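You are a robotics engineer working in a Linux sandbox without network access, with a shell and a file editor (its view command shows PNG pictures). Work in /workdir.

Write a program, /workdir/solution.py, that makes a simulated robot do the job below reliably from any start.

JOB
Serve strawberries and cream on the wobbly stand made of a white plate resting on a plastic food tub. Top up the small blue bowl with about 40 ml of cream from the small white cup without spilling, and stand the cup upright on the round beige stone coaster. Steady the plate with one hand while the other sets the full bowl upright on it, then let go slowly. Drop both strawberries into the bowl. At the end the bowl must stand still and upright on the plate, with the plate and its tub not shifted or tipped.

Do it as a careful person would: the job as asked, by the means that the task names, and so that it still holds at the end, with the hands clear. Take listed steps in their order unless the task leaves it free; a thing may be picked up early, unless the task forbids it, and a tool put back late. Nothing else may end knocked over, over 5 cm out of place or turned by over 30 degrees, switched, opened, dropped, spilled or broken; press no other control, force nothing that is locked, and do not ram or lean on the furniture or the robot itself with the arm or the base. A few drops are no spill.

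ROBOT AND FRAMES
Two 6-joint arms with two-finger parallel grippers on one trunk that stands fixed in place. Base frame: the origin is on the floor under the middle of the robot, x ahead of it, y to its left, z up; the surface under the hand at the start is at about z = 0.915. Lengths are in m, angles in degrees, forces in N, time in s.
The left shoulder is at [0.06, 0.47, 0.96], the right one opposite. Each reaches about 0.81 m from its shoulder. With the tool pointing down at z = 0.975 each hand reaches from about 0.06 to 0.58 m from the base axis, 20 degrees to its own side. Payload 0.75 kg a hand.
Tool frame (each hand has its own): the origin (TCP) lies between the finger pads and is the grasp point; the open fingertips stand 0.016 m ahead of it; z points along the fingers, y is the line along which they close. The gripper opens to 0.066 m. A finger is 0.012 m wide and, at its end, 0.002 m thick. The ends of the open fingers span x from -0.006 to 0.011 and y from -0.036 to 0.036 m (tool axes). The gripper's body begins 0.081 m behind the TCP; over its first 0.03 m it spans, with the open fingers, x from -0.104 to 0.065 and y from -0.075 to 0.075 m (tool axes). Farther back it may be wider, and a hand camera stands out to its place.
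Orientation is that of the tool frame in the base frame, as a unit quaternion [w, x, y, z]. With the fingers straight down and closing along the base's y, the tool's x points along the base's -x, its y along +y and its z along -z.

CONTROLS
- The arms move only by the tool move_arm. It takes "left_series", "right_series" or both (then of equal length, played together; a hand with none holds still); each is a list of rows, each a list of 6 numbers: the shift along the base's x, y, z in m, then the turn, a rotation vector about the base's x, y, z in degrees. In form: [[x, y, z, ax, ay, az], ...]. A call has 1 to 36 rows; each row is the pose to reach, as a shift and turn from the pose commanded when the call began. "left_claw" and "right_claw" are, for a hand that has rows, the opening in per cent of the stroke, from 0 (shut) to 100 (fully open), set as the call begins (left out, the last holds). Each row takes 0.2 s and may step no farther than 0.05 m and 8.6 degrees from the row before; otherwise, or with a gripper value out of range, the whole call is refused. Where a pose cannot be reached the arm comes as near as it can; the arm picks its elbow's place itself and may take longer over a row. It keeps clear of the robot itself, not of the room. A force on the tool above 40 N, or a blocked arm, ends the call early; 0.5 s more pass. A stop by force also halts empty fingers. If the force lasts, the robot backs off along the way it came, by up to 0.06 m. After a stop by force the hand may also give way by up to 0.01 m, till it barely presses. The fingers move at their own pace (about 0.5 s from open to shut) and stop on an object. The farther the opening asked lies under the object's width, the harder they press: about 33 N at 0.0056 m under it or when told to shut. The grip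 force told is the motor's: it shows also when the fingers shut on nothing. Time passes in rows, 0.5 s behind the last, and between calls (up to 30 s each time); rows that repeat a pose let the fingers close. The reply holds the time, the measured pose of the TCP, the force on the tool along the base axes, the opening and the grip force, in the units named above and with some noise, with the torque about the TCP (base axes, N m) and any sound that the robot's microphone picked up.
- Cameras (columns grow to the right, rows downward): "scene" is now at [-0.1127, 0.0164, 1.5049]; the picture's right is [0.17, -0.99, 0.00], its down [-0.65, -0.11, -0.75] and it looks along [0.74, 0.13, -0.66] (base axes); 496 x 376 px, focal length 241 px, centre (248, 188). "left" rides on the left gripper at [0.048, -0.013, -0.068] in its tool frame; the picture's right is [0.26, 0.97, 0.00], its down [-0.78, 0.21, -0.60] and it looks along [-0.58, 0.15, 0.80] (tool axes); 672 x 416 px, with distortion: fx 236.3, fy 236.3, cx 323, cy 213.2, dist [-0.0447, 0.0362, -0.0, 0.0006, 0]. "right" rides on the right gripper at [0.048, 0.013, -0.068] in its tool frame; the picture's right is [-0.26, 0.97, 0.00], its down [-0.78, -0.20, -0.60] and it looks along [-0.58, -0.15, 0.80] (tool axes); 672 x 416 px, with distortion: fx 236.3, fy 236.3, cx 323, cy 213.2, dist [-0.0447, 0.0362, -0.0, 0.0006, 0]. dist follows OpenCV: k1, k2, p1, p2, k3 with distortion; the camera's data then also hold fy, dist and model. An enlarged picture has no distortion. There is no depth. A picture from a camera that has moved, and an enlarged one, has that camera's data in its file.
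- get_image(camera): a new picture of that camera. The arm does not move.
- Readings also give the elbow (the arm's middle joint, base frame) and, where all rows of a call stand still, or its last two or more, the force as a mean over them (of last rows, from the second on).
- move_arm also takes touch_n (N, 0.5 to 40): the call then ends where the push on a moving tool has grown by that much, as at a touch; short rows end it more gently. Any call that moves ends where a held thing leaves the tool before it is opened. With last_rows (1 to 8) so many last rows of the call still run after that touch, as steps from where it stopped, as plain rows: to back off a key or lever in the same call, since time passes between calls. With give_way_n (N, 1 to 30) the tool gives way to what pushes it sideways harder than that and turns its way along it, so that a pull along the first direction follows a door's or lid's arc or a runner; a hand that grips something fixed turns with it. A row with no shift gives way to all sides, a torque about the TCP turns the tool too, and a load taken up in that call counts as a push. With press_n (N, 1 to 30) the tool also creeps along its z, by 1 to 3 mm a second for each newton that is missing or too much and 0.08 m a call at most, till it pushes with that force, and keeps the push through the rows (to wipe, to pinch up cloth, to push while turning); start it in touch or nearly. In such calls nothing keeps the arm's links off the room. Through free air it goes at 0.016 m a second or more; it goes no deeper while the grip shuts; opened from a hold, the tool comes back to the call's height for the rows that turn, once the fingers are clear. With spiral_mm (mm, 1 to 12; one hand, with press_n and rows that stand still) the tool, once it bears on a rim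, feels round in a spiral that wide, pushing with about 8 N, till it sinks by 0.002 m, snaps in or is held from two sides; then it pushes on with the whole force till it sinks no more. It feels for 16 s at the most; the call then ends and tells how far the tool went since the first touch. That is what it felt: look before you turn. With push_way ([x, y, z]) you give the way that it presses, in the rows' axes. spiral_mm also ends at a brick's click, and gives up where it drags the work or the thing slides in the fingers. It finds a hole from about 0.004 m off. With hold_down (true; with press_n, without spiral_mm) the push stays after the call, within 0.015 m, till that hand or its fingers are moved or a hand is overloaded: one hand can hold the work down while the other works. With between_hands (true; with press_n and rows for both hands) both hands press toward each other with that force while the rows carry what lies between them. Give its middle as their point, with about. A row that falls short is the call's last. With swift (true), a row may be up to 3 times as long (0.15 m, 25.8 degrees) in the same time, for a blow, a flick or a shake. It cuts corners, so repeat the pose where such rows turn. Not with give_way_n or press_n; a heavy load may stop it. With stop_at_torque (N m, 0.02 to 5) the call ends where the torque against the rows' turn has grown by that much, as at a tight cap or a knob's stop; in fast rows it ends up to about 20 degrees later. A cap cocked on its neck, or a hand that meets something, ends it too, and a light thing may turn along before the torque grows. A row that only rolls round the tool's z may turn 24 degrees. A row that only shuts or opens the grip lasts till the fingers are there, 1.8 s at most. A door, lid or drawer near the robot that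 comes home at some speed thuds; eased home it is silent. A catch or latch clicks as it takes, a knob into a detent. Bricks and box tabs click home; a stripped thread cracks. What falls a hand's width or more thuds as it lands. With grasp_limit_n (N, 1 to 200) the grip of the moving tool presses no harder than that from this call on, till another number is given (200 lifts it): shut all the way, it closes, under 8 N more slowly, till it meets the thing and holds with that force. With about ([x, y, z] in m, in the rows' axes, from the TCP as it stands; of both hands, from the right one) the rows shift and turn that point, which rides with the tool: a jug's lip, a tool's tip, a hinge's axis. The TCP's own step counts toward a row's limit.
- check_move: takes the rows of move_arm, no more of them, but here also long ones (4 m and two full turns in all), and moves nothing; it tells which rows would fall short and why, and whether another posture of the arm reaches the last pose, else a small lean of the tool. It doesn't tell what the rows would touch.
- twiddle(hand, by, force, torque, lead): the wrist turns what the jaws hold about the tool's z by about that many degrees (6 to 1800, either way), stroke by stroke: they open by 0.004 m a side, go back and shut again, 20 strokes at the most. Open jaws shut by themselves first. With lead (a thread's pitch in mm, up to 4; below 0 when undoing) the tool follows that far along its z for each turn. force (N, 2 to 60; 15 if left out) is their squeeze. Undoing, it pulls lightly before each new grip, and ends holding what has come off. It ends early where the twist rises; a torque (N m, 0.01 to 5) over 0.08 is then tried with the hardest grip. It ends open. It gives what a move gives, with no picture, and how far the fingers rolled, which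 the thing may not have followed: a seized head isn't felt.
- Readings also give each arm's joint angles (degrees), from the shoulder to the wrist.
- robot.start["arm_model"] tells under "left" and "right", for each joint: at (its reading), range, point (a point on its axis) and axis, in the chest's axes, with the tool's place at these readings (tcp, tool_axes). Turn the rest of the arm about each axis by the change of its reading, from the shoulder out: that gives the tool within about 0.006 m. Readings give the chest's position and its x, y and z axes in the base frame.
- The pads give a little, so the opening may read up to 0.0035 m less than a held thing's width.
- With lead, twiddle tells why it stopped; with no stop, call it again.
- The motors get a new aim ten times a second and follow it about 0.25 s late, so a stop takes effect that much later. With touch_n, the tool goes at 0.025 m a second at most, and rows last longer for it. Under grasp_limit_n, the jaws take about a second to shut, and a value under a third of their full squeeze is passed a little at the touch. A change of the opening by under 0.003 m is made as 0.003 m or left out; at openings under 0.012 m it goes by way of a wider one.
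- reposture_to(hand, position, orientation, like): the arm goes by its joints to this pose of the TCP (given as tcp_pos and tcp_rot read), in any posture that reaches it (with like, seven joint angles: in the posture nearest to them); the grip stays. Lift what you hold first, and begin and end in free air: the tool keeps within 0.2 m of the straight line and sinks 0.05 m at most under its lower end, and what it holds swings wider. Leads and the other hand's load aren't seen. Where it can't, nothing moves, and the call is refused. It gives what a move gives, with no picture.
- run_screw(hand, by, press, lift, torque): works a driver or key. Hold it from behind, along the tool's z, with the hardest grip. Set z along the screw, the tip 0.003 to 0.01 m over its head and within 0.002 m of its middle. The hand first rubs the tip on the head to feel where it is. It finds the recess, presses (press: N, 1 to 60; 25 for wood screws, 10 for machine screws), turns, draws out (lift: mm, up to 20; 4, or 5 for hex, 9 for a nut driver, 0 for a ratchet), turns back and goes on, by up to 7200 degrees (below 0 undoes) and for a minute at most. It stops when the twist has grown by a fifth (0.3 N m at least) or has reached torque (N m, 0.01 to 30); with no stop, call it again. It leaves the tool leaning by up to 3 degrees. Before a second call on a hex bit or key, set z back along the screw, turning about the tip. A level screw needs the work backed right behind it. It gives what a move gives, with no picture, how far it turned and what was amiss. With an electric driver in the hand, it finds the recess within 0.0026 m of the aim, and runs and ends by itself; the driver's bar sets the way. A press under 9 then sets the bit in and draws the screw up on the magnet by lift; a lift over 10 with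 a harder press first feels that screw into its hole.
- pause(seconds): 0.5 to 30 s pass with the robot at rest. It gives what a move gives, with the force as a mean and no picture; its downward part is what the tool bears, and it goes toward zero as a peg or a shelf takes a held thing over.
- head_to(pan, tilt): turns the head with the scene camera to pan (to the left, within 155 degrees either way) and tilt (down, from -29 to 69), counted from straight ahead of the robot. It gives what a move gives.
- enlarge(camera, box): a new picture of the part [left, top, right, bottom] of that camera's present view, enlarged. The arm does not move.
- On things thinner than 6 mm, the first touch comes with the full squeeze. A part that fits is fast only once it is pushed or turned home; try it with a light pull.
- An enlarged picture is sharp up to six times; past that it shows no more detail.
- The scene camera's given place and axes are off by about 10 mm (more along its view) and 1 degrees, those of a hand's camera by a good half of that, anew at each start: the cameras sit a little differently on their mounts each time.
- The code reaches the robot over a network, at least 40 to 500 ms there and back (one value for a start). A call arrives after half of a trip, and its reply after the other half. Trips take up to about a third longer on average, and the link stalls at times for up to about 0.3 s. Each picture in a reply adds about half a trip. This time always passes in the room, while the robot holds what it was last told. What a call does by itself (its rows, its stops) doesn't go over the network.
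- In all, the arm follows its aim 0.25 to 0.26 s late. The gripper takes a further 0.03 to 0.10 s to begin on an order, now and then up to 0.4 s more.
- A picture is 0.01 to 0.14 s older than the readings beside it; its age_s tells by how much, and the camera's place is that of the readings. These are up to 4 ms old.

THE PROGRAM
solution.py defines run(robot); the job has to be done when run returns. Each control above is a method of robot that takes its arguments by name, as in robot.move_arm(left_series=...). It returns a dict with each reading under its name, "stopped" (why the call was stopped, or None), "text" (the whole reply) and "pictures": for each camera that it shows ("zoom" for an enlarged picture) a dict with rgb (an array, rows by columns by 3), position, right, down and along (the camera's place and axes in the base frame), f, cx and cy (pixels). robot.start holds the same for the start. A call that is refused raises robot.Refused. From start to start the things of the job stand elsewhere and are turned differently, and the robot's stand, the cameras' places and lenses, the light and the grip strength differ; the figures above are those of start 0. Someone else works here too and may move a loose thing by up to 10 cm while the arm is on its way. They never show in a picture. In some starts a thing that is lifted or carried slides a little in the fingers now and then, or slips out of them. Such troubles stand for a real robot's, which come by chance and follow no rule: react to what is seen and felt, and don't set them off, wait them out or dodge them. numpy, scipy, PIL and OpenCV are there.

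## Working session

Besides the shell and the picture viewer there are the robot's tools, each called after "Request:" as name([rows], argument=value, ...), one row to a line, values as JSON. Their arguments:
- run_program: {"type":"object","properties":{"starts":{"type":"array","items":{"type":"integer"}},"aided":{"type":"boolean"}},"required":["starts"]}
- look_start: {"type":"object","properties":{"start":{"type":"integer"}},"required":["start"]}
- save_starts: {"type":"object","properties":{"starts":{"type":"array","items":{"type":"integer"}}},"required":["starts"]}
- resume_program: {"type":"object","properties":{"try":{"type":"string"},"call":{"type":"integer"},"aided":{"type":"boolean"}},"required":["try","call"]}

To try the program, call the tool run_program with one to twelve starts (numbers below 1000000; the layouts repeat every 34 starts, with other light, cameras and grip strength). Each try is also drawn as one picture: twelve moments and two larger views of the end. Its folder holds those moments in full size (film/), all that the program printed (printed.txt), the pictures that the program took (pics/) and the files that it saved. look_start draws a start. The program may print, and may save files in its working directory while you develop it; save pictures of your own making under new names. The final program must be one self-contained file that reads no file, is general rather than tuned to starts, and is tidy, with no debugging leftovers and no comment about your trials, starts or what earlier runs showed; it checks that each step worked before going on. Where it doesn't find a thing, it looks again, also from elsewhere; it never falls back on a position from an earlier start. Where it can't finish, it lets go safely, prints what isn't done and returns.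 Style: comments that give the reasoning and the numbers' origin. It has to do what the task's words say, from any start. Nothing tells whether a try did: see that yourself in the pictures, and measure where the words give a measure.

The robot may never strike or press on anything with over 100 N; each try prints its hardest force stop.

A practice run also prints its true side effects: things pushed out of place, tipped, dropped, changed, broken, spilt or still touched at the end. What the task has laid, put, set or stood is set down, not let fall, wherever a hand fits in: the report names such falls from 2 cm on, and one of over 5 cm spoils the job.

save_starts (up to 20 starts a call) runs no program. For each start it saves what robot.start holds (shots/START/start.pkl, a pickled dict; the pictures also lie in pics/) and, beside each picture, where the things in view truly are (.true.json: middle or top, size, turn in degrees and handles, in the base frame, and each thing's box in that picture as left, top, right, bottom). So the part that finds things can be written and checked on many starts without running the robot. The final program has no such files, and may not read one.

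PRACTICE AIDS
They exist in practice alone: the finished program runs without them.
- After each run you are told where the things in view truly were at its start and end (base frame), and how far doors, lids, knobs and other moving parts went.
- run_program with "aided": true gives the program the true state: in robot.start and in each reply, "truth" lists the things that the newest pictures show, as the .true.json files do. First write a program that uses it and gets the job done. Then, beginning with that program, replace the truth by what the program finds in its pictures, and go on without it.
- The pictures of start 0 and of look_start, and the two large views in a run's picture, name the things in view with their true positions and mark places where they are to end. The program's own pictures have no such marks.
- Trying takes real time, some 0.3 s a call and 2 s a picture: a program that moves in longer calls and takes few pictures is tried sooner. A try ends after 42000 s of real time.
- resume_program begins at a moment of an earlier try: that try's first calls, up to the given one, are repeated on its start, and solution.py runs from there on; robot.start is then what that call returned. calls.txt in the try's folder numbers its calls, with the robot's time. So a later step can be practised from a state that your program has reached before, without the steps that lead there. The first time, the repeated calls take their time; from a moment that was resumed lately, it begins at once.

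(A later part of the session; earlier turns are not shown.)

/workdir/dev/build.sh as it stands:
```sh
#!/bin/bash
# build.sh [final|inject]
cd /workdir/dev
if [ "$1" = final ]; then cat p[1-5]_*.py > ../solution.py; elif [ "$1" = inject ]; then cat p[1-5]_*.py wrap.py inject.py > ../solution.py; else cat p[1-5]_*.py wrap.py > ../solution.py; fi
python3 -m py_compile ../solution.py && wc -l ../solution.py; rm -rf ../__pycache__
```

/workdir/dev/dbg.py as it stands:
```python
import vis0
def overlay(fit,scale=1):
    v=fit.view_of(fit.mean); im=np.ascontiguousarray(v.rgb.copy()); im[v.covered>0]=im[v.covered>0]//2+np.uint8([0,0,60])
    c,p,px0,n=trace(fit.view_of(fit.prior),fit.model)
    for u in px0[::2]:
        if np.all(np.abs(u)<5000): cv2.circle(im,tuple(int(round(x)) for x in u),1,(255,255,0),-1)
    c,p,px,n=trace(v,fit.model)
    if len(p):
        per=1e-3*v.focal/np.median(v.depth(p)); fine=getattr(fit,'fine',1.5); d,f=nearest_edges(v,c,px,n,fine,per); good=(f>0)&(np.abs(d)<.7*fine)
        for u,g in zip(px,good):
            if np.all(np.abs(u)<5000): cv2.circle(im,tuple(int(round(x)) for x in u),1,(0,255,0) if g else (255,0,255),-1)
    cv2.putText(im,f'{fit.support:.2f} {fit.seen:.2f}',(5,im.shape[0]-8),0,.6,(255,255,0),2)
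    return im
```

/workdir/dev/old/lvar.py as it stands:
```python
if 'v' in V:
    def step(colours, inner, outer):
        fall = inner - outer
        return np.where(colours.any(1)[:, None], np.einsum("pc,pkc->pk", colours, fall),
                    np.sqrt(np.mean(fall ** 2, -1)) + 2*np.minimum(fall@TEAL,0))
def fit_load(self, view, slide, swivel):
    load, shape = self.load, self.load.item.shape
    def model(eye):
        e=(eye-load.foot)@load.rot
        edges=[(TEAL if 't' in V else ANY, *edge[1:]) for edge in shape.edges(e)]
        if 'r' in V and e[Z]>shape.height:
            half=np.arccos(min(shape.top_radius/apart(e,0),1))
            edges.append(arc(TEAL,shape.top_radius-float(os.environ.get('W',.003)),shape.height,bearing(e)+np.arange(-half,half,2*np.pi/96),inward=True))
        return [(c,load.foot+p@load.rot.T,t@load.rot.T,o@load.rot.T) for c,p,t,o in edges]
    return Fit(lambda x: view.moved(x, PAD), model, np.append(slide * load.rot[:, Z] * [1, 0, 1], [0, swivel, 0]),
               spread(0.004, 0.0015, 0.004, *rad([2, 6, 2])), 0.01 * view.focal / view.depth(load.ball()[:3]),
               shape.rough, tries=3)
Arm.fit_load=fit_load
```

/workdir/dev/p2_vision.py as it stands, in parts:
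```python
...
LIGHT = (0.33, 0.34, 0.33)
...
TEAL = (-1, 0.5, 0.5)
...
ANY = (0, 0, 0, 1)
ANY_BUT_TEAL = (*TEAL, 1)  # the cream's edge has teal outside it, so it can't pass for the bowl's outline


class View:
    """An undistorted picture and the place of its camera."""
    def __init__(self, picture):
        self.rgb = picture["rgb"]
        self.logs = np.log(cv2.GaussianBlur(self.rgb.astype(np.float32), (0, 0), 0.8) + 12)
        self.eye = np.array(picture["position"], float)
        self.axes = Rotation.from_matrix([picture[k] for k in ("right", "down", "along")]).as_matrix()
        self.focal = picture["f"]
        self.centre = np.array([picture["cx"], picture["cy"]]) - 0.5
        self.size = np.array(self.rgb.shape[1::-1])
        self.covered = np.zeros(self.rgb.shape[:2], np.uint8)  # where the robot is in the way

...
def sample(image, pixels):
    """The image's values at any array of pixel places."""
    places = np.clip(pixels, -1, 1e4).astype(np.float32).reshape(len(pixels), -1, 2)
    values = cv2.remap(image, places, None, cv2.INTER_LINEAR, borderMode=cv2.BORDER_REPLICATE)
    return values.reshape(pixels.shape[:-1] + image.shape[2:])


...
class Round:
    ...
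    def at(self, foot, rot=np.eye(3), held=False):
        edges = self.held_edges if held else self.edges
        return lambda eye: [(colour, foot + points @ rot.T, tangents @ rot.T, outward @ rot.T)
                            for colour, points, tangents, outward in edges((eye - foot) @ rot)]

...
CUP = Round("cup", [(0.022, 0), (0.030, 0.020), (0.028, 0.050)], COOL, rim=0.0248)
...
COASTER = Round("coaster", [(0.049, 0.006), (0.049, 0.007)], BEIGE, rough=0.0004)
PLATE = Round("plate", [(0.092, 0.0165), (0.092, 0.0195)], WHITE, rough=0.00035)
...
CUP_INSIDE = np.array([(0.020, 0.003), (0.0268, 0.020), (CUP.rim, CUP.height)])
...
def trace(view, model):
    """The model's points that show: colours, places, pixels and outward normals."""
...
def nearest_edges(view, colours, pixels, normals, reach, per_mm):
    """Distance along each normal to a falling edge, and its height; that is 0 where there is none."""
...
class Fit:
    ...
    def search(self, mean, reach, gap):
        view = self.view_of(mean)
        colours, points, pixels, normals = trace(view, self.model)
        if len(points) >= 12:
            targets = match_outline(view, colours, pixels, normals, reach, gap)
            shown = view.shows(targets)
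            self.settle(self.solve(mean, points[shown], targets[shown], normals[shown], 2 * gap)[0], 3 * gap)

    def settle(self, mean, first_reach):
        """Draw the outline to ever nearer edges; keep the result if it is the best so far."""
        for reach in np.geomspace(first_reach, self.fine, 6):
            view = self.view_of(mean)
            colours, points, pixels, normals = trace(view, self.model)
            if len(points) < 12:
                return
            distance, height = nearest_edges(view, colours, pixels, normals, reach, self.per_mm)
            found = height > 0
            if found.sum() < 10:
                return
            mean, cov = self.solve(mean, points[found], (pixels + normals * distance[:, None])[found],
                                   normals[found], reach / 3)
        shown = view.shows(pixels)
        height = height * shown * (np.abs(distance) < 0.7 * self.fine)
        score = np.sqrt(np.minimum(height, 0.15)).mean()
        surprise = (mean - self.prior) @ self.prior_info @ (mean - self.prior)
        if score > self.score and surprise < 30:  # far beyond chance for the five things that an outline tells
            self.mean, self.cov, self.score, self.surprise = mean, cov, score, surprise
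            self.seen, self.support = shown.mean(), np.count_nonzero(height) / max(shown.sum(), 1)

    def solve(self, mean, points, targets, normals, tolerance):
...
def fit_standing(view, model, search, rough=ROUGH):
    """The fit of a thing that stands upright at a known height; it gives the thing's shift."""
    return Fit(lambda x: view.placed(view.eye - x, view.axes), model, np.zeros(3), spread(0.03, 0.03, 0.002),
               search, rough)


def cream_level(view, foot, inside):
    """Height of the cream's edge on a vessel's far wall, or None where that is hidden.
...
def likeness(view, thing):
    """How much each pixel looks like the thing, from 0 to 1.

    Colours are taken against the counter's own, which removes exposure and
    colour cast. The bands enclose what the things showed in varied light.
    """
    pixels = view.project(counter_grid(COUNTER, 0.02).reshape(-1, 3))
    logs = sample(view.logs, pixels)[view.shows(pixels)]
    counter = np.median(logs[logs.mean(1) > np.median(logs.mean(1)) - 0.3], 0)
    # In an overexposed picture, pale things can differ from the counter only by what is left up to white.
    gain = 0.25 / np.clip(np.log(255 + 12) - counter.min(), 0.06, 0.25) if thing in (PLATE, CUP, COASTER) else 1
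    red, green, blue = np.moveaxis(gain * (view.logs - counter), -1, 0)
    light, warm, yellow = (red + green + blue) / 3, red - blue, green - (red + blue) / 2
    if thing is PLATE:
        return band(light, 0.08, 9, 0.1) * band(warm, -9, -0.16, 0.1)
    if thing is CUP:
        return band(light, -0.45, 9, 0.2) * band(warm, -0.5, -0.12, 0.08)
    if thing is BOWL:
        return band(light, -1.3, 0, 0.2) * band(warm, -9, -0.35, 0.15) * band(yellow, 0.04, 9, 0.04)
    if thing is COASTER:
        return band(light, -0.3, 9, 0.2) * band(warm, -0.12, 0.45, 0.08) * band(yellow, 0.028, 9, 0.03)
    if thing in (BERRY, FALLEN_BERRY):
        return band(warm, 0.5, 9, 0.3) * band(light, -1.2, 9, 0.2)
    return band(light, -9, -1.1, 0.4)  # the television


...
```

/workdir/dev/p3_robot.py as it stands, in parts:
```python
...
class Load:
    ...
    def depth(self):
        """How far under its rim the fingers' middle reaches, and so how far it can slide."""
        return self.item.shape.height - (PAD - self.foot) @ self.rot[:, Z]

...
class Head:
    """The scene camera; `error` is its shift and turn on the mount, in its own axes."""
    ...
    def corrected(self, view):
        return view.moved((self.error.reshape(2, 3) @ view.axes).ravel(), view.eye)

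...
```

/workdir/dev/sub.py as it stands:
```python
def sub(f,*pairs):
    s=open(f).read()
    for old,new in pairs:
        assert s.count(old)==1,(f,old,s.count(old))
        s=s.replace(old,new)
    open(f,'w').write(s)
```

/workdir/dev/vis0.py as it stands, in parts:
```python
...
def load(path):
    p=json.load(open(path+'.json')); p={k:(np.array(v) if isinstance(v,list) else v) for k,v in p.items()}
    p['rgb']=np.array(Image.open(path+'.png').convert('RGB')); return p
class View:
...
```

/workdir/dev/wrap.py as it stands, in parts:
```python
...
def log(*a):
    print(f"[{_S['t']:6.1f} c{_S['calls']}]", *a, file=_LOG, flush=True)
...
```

View /workdir/pics/a.png

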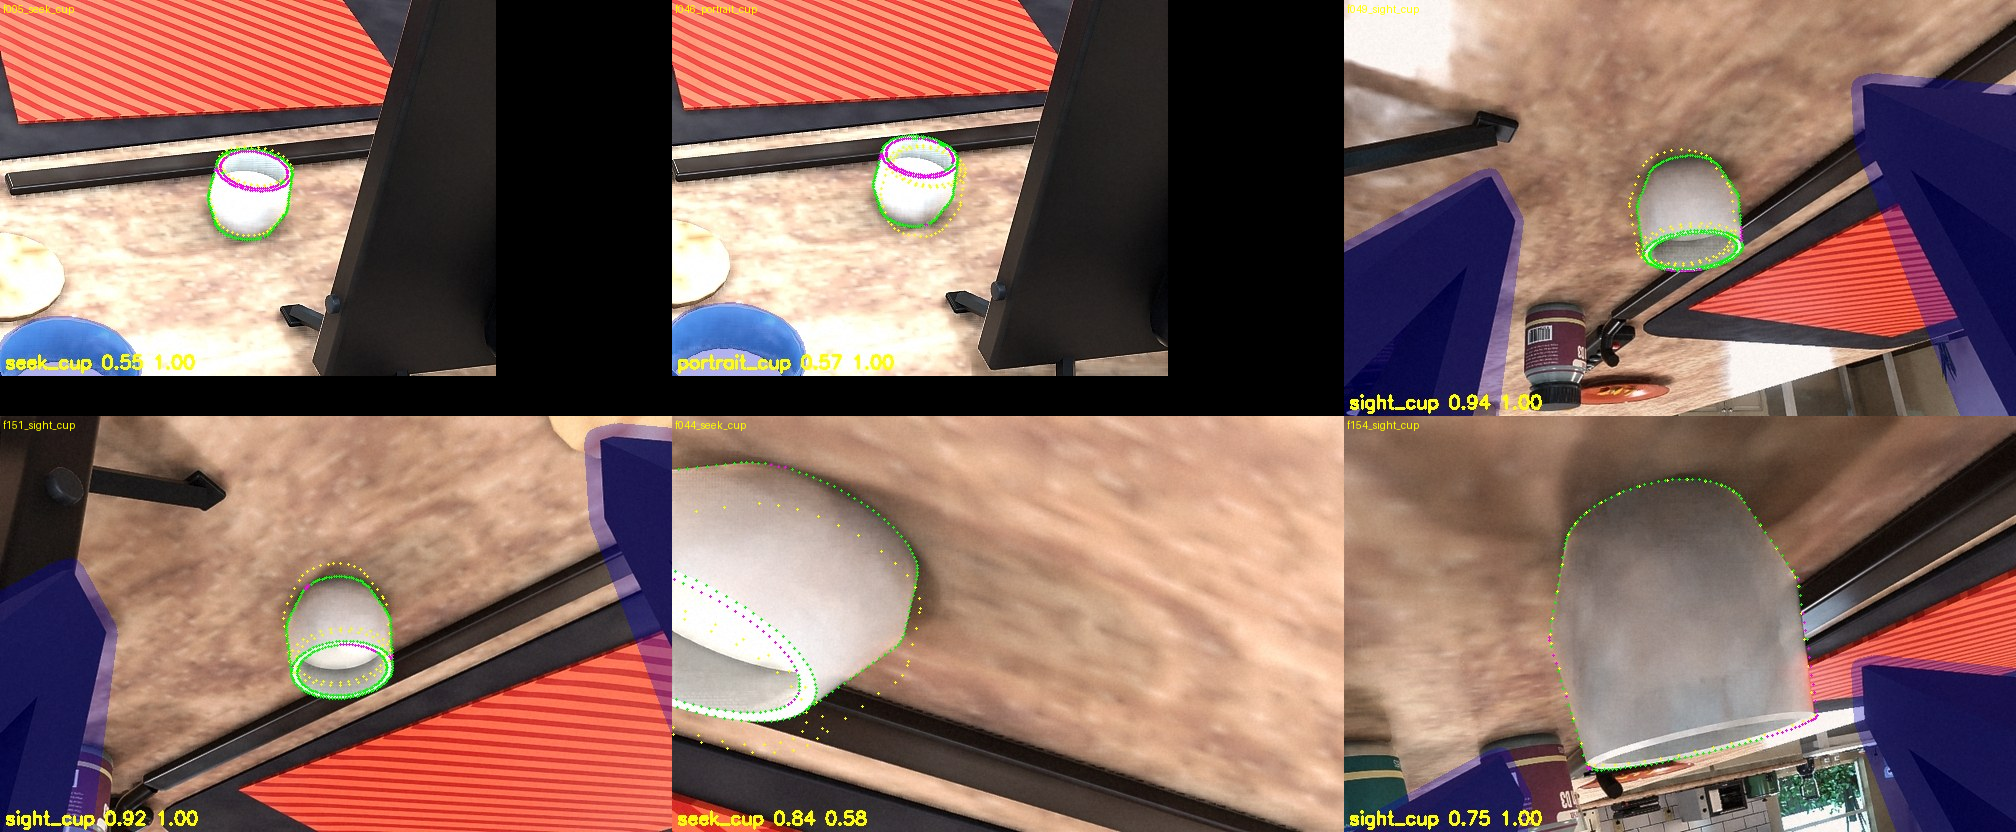

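```bash
cd /workdir/dev && mkdir -p old/c18 && cp p[1-5]_*.py old/c18/ && cat l10.py | head -50; cat ../runs/030_start67/pics/013_zoom.json; head -25 ../runs/030_start67/calls.txt | cut -c1-150
```

```text
# sequential regression for track_load
exec(open('l8.py').read().split("def cases")[0])
V=os.environ.get('V','')
if os.path.exists('lvar.py'): exec(open('lvar.py').read())
def seqs(run):
    sts=sorted(glob.glob(run+'/state_c*_pour.pkl'),key=lambda f:int(re.search(r'_c(\d+)',f)[1]))
    sts=[pickle.load(open(f,'rb')) for f in sts if 'room' not in f]
    if not sts: return []
    cam=sts[0]['arms'][1]['cams'][1]
    calls=[int(l.split()[0]) for l in open(run+'/calls.txt') if 'enlarge' in l or 'get_image' in l]
    pic=dict(zip(calls,[f[:-5] for f in sorted(glob.glob(run+'/pics/*.json'))[3:]]))
    out=[]; new=True; last=None
    for l in open(run+'/log.txt'):
        if 'REFUSED' in l: break
        if '== approach' in l: new=True
        m=re.search(r'line r to \[[^\]]*\] \[([^\]]*)\]',l)
        m=re.search(r'c(\d+)\]\s+load ([\d.]+) slid ([\d.]+) firm (\w+) \[([^\]]*)\]',l)
        if not m or int(m[1]) not in pic or .015<float(m[2])<.045: continue
        if new: out.append((run,cam,'cup' if float(m[2])>.04 else 'bowl',[])); new=False
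        out[-1][3].append((int(m[1]),pic[int(m[1])],float(m[2]),float(m[3]),m[4],np.array(m[5].split(),float)/1000))
    return [s for s in out if s[3][0][3]<4 and s[3][0][4]=='True']
def arm_for(load,cam,pic,w):
    v=View(vis0.load(pic)).placed(*cam)
    for s in(-1,1): v.cover(finger_hull(s,w),.001)
    a=Arm.__new__(Arm); a.load=load; a.opening=w
    a.look=lambda *k,**kk:v; a.camera=v; a.load_pose=lambda:(a.load.foot,a.load.rot)
    return a,v
def first(seq):
    run,cam,name,rows=seq; foot=rows[0][5]
    if name=='cup': opts=[cup_grip(Item(CUP),rad(p)) for p in (33,36,39,42,46,50,55,62)]
    else: opts=[rim_pinch(Item(BOWL),rad(p),s,d) for p in(50,60,70,80,90) for s in(-1,1) for d in(.014,.016,.018,.021)]
    def sc(o):
        a,v=arm_for(o,cam,rows[0][1],rows[0][2]); f=a.fit_load(v,0,0); return f.score-.002*f.surprise,f
    opts=sorted(opts,key=lambda o:np.linalg.norm(o.foot-foot))[:4]
    (s,f),ld=max(((sc(o),o) for o in opts),key=lambda x:x[0][0])
    back=spin(-f.mean[3:]); return Load(ld.item,PAD+back@(ld.foot-PAD-f.mean[:3]),back@ld.rot),f
def work(seq):
    run,cam,name,rows=seq; ld,f=first(seq); out=[]; rng=np.random.default_rng(rows[0][0])
    for c,pic,w,slid,firm,foot in rows[1:]:
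        a,v=arm_for(ld,cam,pic,w); t=time.time(); a.track_load(); t=time.time()-t
        pts=ld.item.shape.surface(ld.foot,ld.rot); l2=copy.copy(ld)
        back=spin(np.array([0,rad(rng.uniform(-12,12)),0]))
        l2.foot,l2.rot=PAD+back@(ld.foot-PAD)+rng.uniform(.005,.014)*ld.rot[:,Z]*[1,0,1],back@ld.rot
        if 'q' not in V: a.load=l2; a.track_load()
        out.append((run[8:].replace('start',''),c,ld.slid*1000,slid-rows[0][3],ld.firm,firm,ld.doubt>0,np.linalg.norm(l2.item.shape.surface(l2.foot,l2.rot)-pts,axis=1).mean()*1000,l2.doubt>0,t))
    return (f.support,f.score),out
def allseqs(kind): return [s for r in sorted(glob.glob('../runs/01[89]_start*')+glob.glob('../runs/02*_start*')) for s in seqs(r) if s[2] in kind]
if __name__=='__main__':
    from multiprocessing import Pool
    with Pool(2) as p: res=p.map(work,allseqs(sys.argv[1]),2)
{"position": [-0.1131, -0.013, 1.5032], "right": [-0.1379, -0.9904, 0.0], "down": [-0.6632, 0.0923, -0.7427], "along": [0.7356, -0.1024, -0.6696], "f": 206.8, "cx": 248.0, "cy": 188.0, "age_s": 0.04}1 0.9 s reposture_to
2 3.0 s move_arm
3 5.3 s move_arm
4 6.2 s reposture_to
5 8.7 s move_arm
6 11.0 s move_arm
7 12.3 s head_to
8 12.5 s get_image
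9 12.8 s enlarge
10 13.2 s enlarge
11 13.8 s enlarge
12 14.2 s enlarge
13 14.7 s enlarge
14 15.2 s enlarge
15 15.9 s enlarge
16 16.4 s enlarge
17 17.3 s enlarge
18 17.8 s enlarge
19 18.3 s enlarge
20 18.8 s enlarge
21 20.5 s head_to
22 20.7 s get_image
23 21.0 s enlarge
24 22.0 s enlarge
25 22.5 s enlarge
```

```bash
cd /workdir/dev && head -12 l8.py && cat > o1.py <<'EOF'
# overexposed cup: support with burnt-out points left out
import sys,os,re,glob,pickle,time
exec(''.join(open(f).read() for f in sorted(glob.glob('p[1-5]_*.py'))))
import vis0
np.set_printoptions(precision=2,suppress=True,linewidth=200)
def pics(run):
    calls=[int(l.split()[0]) for l in open(run+'/calls.txt') if 'enlarge' in l or 'get_image' in l]
    return dict(zip(calls,[f[:-5] for f in sorted(glob.glob(run+'/pics/*.json'))[3:]]))
for run in sys.argv[1:]:
    run='../runs/'+run.replace('_','_start'); P=pics(run)
    st=pickle.load(open(sorted(glob.glob(run+'/state_c*top_up*.pkl'))[0],'rb'))
    h=Head(None,[]); h.error=st['head']; foot=st['feet'][3][0]
    cs=[int(re.search(r'c(\d+)\]',l)[1]) for l in open(run+'/log.txt') if 'portrait_cup' in l][:1]
    for c in cs:
        v=h.corrected(View(vis0.load(P[c])))
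        f=fit_standing(v,CUP.at(foot),.02*v.focal/v.depth(foot),CUP.rough)
        w=f.view_of(f.mean); col,p,px,n=trace(w,f.model)
        d,hh=nearest_edges(w,col,px,n,f.fine,f.per_mm); good=(hh>0)&(abs(d)<.7*f.fine)
        lo=np.min([np.exp(sample(w.logs,px+k*f.fine*n)).min(-1)-12 for k in(-1,0,1)],0)
        print(run,c,f'sup {f.support:.2f} score {f.score:.2f} fine {f.fine:.1f} permm {f.per_mm:.1f}',np.percentile(lo[~good],[5,25,50,75,95]),'level',cream_level(w,foot,CUP_INSIDE))
EOF
python3 o1.py 030_67 030_116 030_115 030_128 030_175 030_186 030_107 030_179 030_144 030_102 030_119
```

```text
# regression for track_load: (a) prior = logged pose -> must stay; (b) prior displaced -> must come back
import time,sys,glob,re,pickle,json,os
exec(''.join(open(f).read() for f in('p1_geom.py','p2_vision.py','p3_robot.py','p4_map.py','p5_job.py')))
exec(open('dbg.py').read())
np.set_printoptions(precision=1,suppress=True,linewidth=200)
def cases(run):
    sts=sorted(glob.glob(run+'/state_c*_pour.pkl'),key=lambda f:int(re.search(r'_c(\d+)',f)[1]))
    sts=[pickle.load(open(f,'rb')) for f in sts if 'room' not in f]
    if not sts: return
    cam=sts[0]['arms'][1]['cams'][1]
    calls=[int(l.split()[0]) for l in open(run+'/calls.txt') if 'enlarge' in l or 'get_image' in l]
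    pic=dict(zip(calls,[f[:-5] for f in sorted(glob.glob(run+'/pics/*.json'))[3:]]))
../runs/030_start67 88 sup 0.57 score 0.20 fine 1.4 permm 1.3 [113.95 240.55 253.4  254.27 254.71] level 0.0308396979296881
../runs/030_start116 86 sup 0.59 score 0.20 fine 1.4 permm 1.4 [ 77.77 122.44 240.84 254.18 254.69] level 0.03126579803678466
../runs/030_start115 25 sup 0.89 score 0.31 fine 1.4 permm 1.2 [ 82.67 214.18 249.87 250.9  252.24] level 0.031027508751659983
../runs/030_start128 24 sup 0.87 score 0.31 fine 1.4 permm 1.3 [ 50.96  64.43 129.33 151.62 247.24] level 0.0313222550881797
../runs/030_start175 25 sup 0.62 score 0.21 fine 1.4 permm 1.3 [ 73.98 158.98 242.2  254.07 254.65] level 0.031127343898063854
../runs/030_start186 24 sup 0.91 score 0.33 fine 1.4 permm 1.3 [ 52.4   59.73  70.71  77.35 183.56] level 0.03139024201495874
../runs/030_start107 24 sup 0.84 score 0.30 fine 1.4 permm 1.4 [ 55.17  65.72  85.18 108.45 176.61] level 0.031025144251609398
../runs/030_start179 24 sup 0.93 score 0.33 fine 1.4 permm 1.3 [172.89 204.99 241.4  248.15 251.59] level 0.03105048614752557
../runs/030_start144 24 sup 0.91 score 0.34 fine 1.4 permm 1.7 [ 43.99  49.49 171.75 224.15 227.11] level 0.030958446597717237
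../runs/030_start102 24 sup 0.82 score 0.28 fine 1.4 permm 1.4 [ 60.85  78.2   89.13 109.71 236.57] level 0.031230896813075566
../runs/030_start119 24 sup 0.80 score 0.29 fine 1.4 permm 1.5 [ 95.23 103.78 206.48 238.87 252.24] level 0.030992903698795093
```

```bash
cd /workdir/dev && python3 - <<'EOF'
from sub import sub
sub('p2_vision.py',
("""ANY_BUT_TEAL = (*TEAL, 1)  # the cream's edge has teal outside it, so it can't pass for the bowl's outline
""","""ANY_BUT_TEAL = (*TEAL, 1)  # the cream's edge has teal outside it, so it can't pass for the bowl's outline
BLACK_LEVEL = 12  # added to each value before its logarithm is taken, which calms the grain in shadows
BURNT_OUT = np.log(240 + BLACK_LEVEL)
"""),
("(0, 0), 0.8) + 12)","(0, 0), 0.8) + BLACK_LEVEL)"),
("np.log(255 + 12) - counter.min(), 0.06, 0.25) if thing in (PLATE, CUP, COASTER) else 1",
 "headroom, 0.06, 0.25) if thing in (PLATE, CUP, COASTER) else 1"),
("""    gain = 0.25 / np.clip(""","""    headroom = np.log(255 + BLACK_LEVEL) - counter.min()
    gain = 0.25 / np.clip("""),
("""            self.seen, self.support = shown.mean(), np.count_nonzero(height) / max(shown.sum(), 1)
""","""            # A light rim may be lost in a burnt-out part of the picture; that does not count against it.
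            lost = (height == 0) & np.all(colours[:, :3] == LIGHT, 1) & (sample(view.logs, pixels).min(1) > BURNT_OUT)
            self.seen, self.support = shown.mean(), np.count_nonzero(height) / max(np.sum(shown & ~lost), 1)
"""))
EOF
grep -n "12\b" p2_vision.py | head -20; python3 o1.py 030_67 030_116 030_115 030_128 030_175 030_186 030_107 030_179 030_144 030_102 030_119; cd ..; cat runs/0{19,2?,30}_start*/log.txt | grep -o "TROUBLE.*" | cut -c1-110 | sort | uniq -c | sort -rn; ls -d runs/0{19,2?,30}_start* | wc -l
```

```text
17:BLACK_LEVEL = 12  # added to each value before its logarithm is taken, which calms the grain in shadows
153:        rings = [arc(None, r, z, np.arange(24) * np.pi / 12)[1] for r, z in self.profile]
187:        segment(DARK, corner + [0.012, 0, 0.07], corner + [0.012, 0, 0.2], [0, 1, 0], 25),
188:        segment(DARK, corner + [-0.012, -0.004, 0.04], corner + [-0.012, -0.2, 0.04], -UP, 25)]
194:            block(corner, [-0.008, 0, 0.08], [0.008, 0.012, 0.1], 0.028 + leeway),
232:    normals = along[:, ::-1] * [1, -1] / (np.linalg.norm(along, axis=1, keepdims=True) + 1e-12)
305:        if len(points) < 12:
325:        if len(points) >= 12:
335:            if len(points) < 12:
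445:        return band(light, -0.45, 9, 0.2) * band(warm, -0.5, -0.12, 0.08)
449:        return band(light, -0.3, 9, 0.2) * band(warm, -0.12, 0.45, 0.08) * band(yellow, 0.028, 9, 0.03)
492:                        for k in (-0.012, 0.012))
../runs/030_start67 88 sup 0.94 score 0.20 fine 1.4 permm 1.3 [113.95 240.55 253.4  254.27 254.71] level 0.0308396979296881
../runs/030_start116 86 sup 0.83 score 0.20 fine 1.4 permm 1.4 [ 77.77 122.44 240.84 254.18 254.69] level 0.03126579803678466
../runs/030_start115 25 sup 0.97 score 0.31 fine 1.4 permm 1.2 [ 82.67 214.18 249.87 250.9  252.24] level 0.031027508751659983
../runs/030_start128 24 sup 0.88 score 0.31 fine 1.4 permm 1.3 [ 50.96  64.43 129.33 151.62 247.24] level 0.0313222550881797
../runs/030_start175 25 sup 0.85 score 0.21 fine 1.4 permm 1.3 [ 73.98 158.98 242.2  254.07 254.65] level 0.031127343898063854
../runs/030_start186 24 sup 0.91 score 0.33 fine 1.4 permm 1.3 [ 52.4   59.73  70.71  77.35 183.56] level 0.03139024201495874
../runs/030_start107 24 sup 0.84 score 0.30 fine 1.4 permm 1.4 [ 55.17  65.72  85.18 108.45 176.61] level 0.031025144251609398
../runs/030_start179 24 sup 0.97 score 0.33 fine 1.4 permm 1.3 [172.89 204.99 241.4  248.15 251.59] level 0.03105048614752557
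../runs/030_start144 24 sup 0.91 score 0.34 fine 1.4 permm 1.7 [ 43.99  49.49 171.75 224.15 227.11] level 0.030958446597717237
../runs/030_start102 24 sup 0.82 score 0.28 fine 1.4 permm 1.4 [ 60.85  78.2   89.13 109.71 236.57] level 0.031230896813075566
../runs/030_start119 24 sup 0.86 score 0.29 fine 1.4 permm 1.5 [ 95.23 103.78 206.48 238.87 252.24] level 0.030992903698795093
     24 TROUBLE in put_aside injected
     12 TROUBLE in serve_bowl injected
     12 TROUBLE in put_cup_on_coaster injected
     11 TROUBLE in line the left arm stopped: it fell short of its aim
      9 TROUBLE in check_load the cup has slid in the fingers
      9 TROUBLE in check_load the bowl has slid in the fingers
      7 TROUBLE in sight the right camera does not show the coaster where it was
      7 TROUBLE in set_down the cup finds no support
      6 TROUBLE in set_down injected
      6 TROUBLE in pour injected
      6 TROUBLE in pick there is no room for the hand
      6 TROUBLE (error) in survey Traceback (most recent call last):
      5 TROUBLE in bring_berry the strawberry is nowhere to be seen
      4 TROUBLE in make_room_to_pour the cup is nowhere to be seen
      3 TROUBLE in check_load the strawberry is not in the hand
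      3 TROUBLE in check_load the bowl is not in the hand
      2 TROUBLE in sight the right camera does not show the bowl where it was
      2 TROUBLE in pour injected stop
      2 TROUBLE in overlook the cup has been moved
      2 TROUBLE in line the right arm stopped: stopped in row 10 (right hand): the held thing left the tool; the comma
      2 TROUBLE in line the right arm stopped: it fell short of its aim
      2 TROUBLE in check_load the cup is not in the hand
      1 TROUBLE in travel the right arm stopped: stopped in row 16 (right hand): the held thing left the tool; the com
      1 TROUBLE in travel the right arm stopped: stopped in row 10 (right hand): the held thing left the tool; the com
      1 TROUBLE in top_up_bowl the cup is nowhere to be seen
      1 TROUBLE in set_down the bowl finds no support
      1 TROUBLE in read_level the cream's level in the cup does not show
      1 TROUBLE in line the right arm stopped: stopped in row 8 (right hand): the held thing left the tool; the comman
      1 TROUBLE in approach the strawberry has been moved
      1 TROUBLE in add_berry the strawberry does not show in the bowl
78
```

```bash
cd /workdir && grep -c "fell short" runs/0{19,2?,30}_start*/log.txt | grep -v ":0"; echo; grep -B1 "does not show the coaster" runs/0{19,2?,30}_start*/log.txt | grep -v "^--" | cut -c1-190; echo; grep -c "no room for the hand\|finds no support" runs/0{19,2?,30}_start*/log.txt | grep -v ":0"
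```

```text
runs/022_start11/log.txt:1
runs/022_start13/log.txt:9
runs/022_start4/log.txt:2
runs/022_start6/log.txt:1

runs/023_start25/log.txt-[ 129.1 c71]   f029 sight_coast sup 0.59 seen 0.22 exp 0.12 score 0.03/0.00 chi 5 d [ 3.6  8.4 -1. ] [ 1.4  0.8  0.4  1.1 -3.6  2. ]
runs/023_start25/log.txt:[ 129.1 c71] TROUBLE in sight the right camera does not show the coaster where it was
runs/023_start25/log.txt-[ 150.0 c85]   f038 sight_coast sup 0.55 seen 0.24 exp 0.13 score 0.03/0.00 chi 4 d [ 4.2  7.  -1.3] [ 1.2  0.8  0.3  1.6 -3.9  1.8]
runs/023_start25/log.txt:[ 150.0 c85] TROUBLE in sight the right camera does not show the coaster where it was
runs/023_start25/log.txt-[ 169.3 c98]   f047 sight_coast sup 0.50 seen 0.43 exp 0.14 score 0.06/0.00 chi 11 d [-3.8 16.4 -1.4] [ 2.6  1.   0.7  4.2 -6.4  4.3]
runs/023_start25/log.txt:[ 169.3 c98] TROUBLE in sight the right camera does not show the coaster where it was
runs/023_start25/log.txt-[ 196.3 c114]   f058 sight_coast sup 0.33 seen 0.31 exp 0.21 score 0.02/0.00 chi 22 d [22.2 15.7 -8.9] [ 0.8  1.  -0.6  2.4  3.1 -4.6]
runs/023_start25/log.txt:[ 196.3 c114] TROUBLE in sight the right camera does not show the coaster where it was
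runs/023_start25/log.txt-[ 235.8 c138]   f067 sight_coast sup 0.54 seen 0.47 exp 0.13 score 0.07/0.00 chi 21 d [ 1.  25.1  0.6] [ 2.2 -0.7 -0.8 10.3 -3.6  3.7]
runs/023_start25/log.txt:[ 235.8 c138] TROUBLE in sight the right camera does not show the coaster where it was
runs/023_start25/log.txt-[ 256.1 c151]   f076 sight_coast sup 0.47 seen 0.48 exp 0.10 score 0.07/0.00 chi 7 d [ -3.5 -24.3  -0.7] [-1.8  0.4  0.7 -2.9  6.8 -0.8]
runs/023_start25/log.txt:[ 256.1 c151] TROUBLE in sight the right camera does not show the coaster where it was
runs/030_start140/log.txt-[ 125.5 c73]   f052 sight_coast sup 0.58 seen 0.58 exp 0.41 score 0.08/0.00 chi 10 d [-2.8  8.2  2.1] [2.  0.  0.4 2.2 0.4 3.1]
runs/030_start140/log.txt:[ 125.5 c73] TROUBLE in sight the right camera does not show the coaster where it was

runs/020_start13/log.txt:5
runs/020_start33/log.txt:1
runs/023_start25/log.txt:7
runs/024_start59/log.txt:1
```

```bash
cd /workdir && dev/build.sh
```

```text
2193 ../solution.py
```

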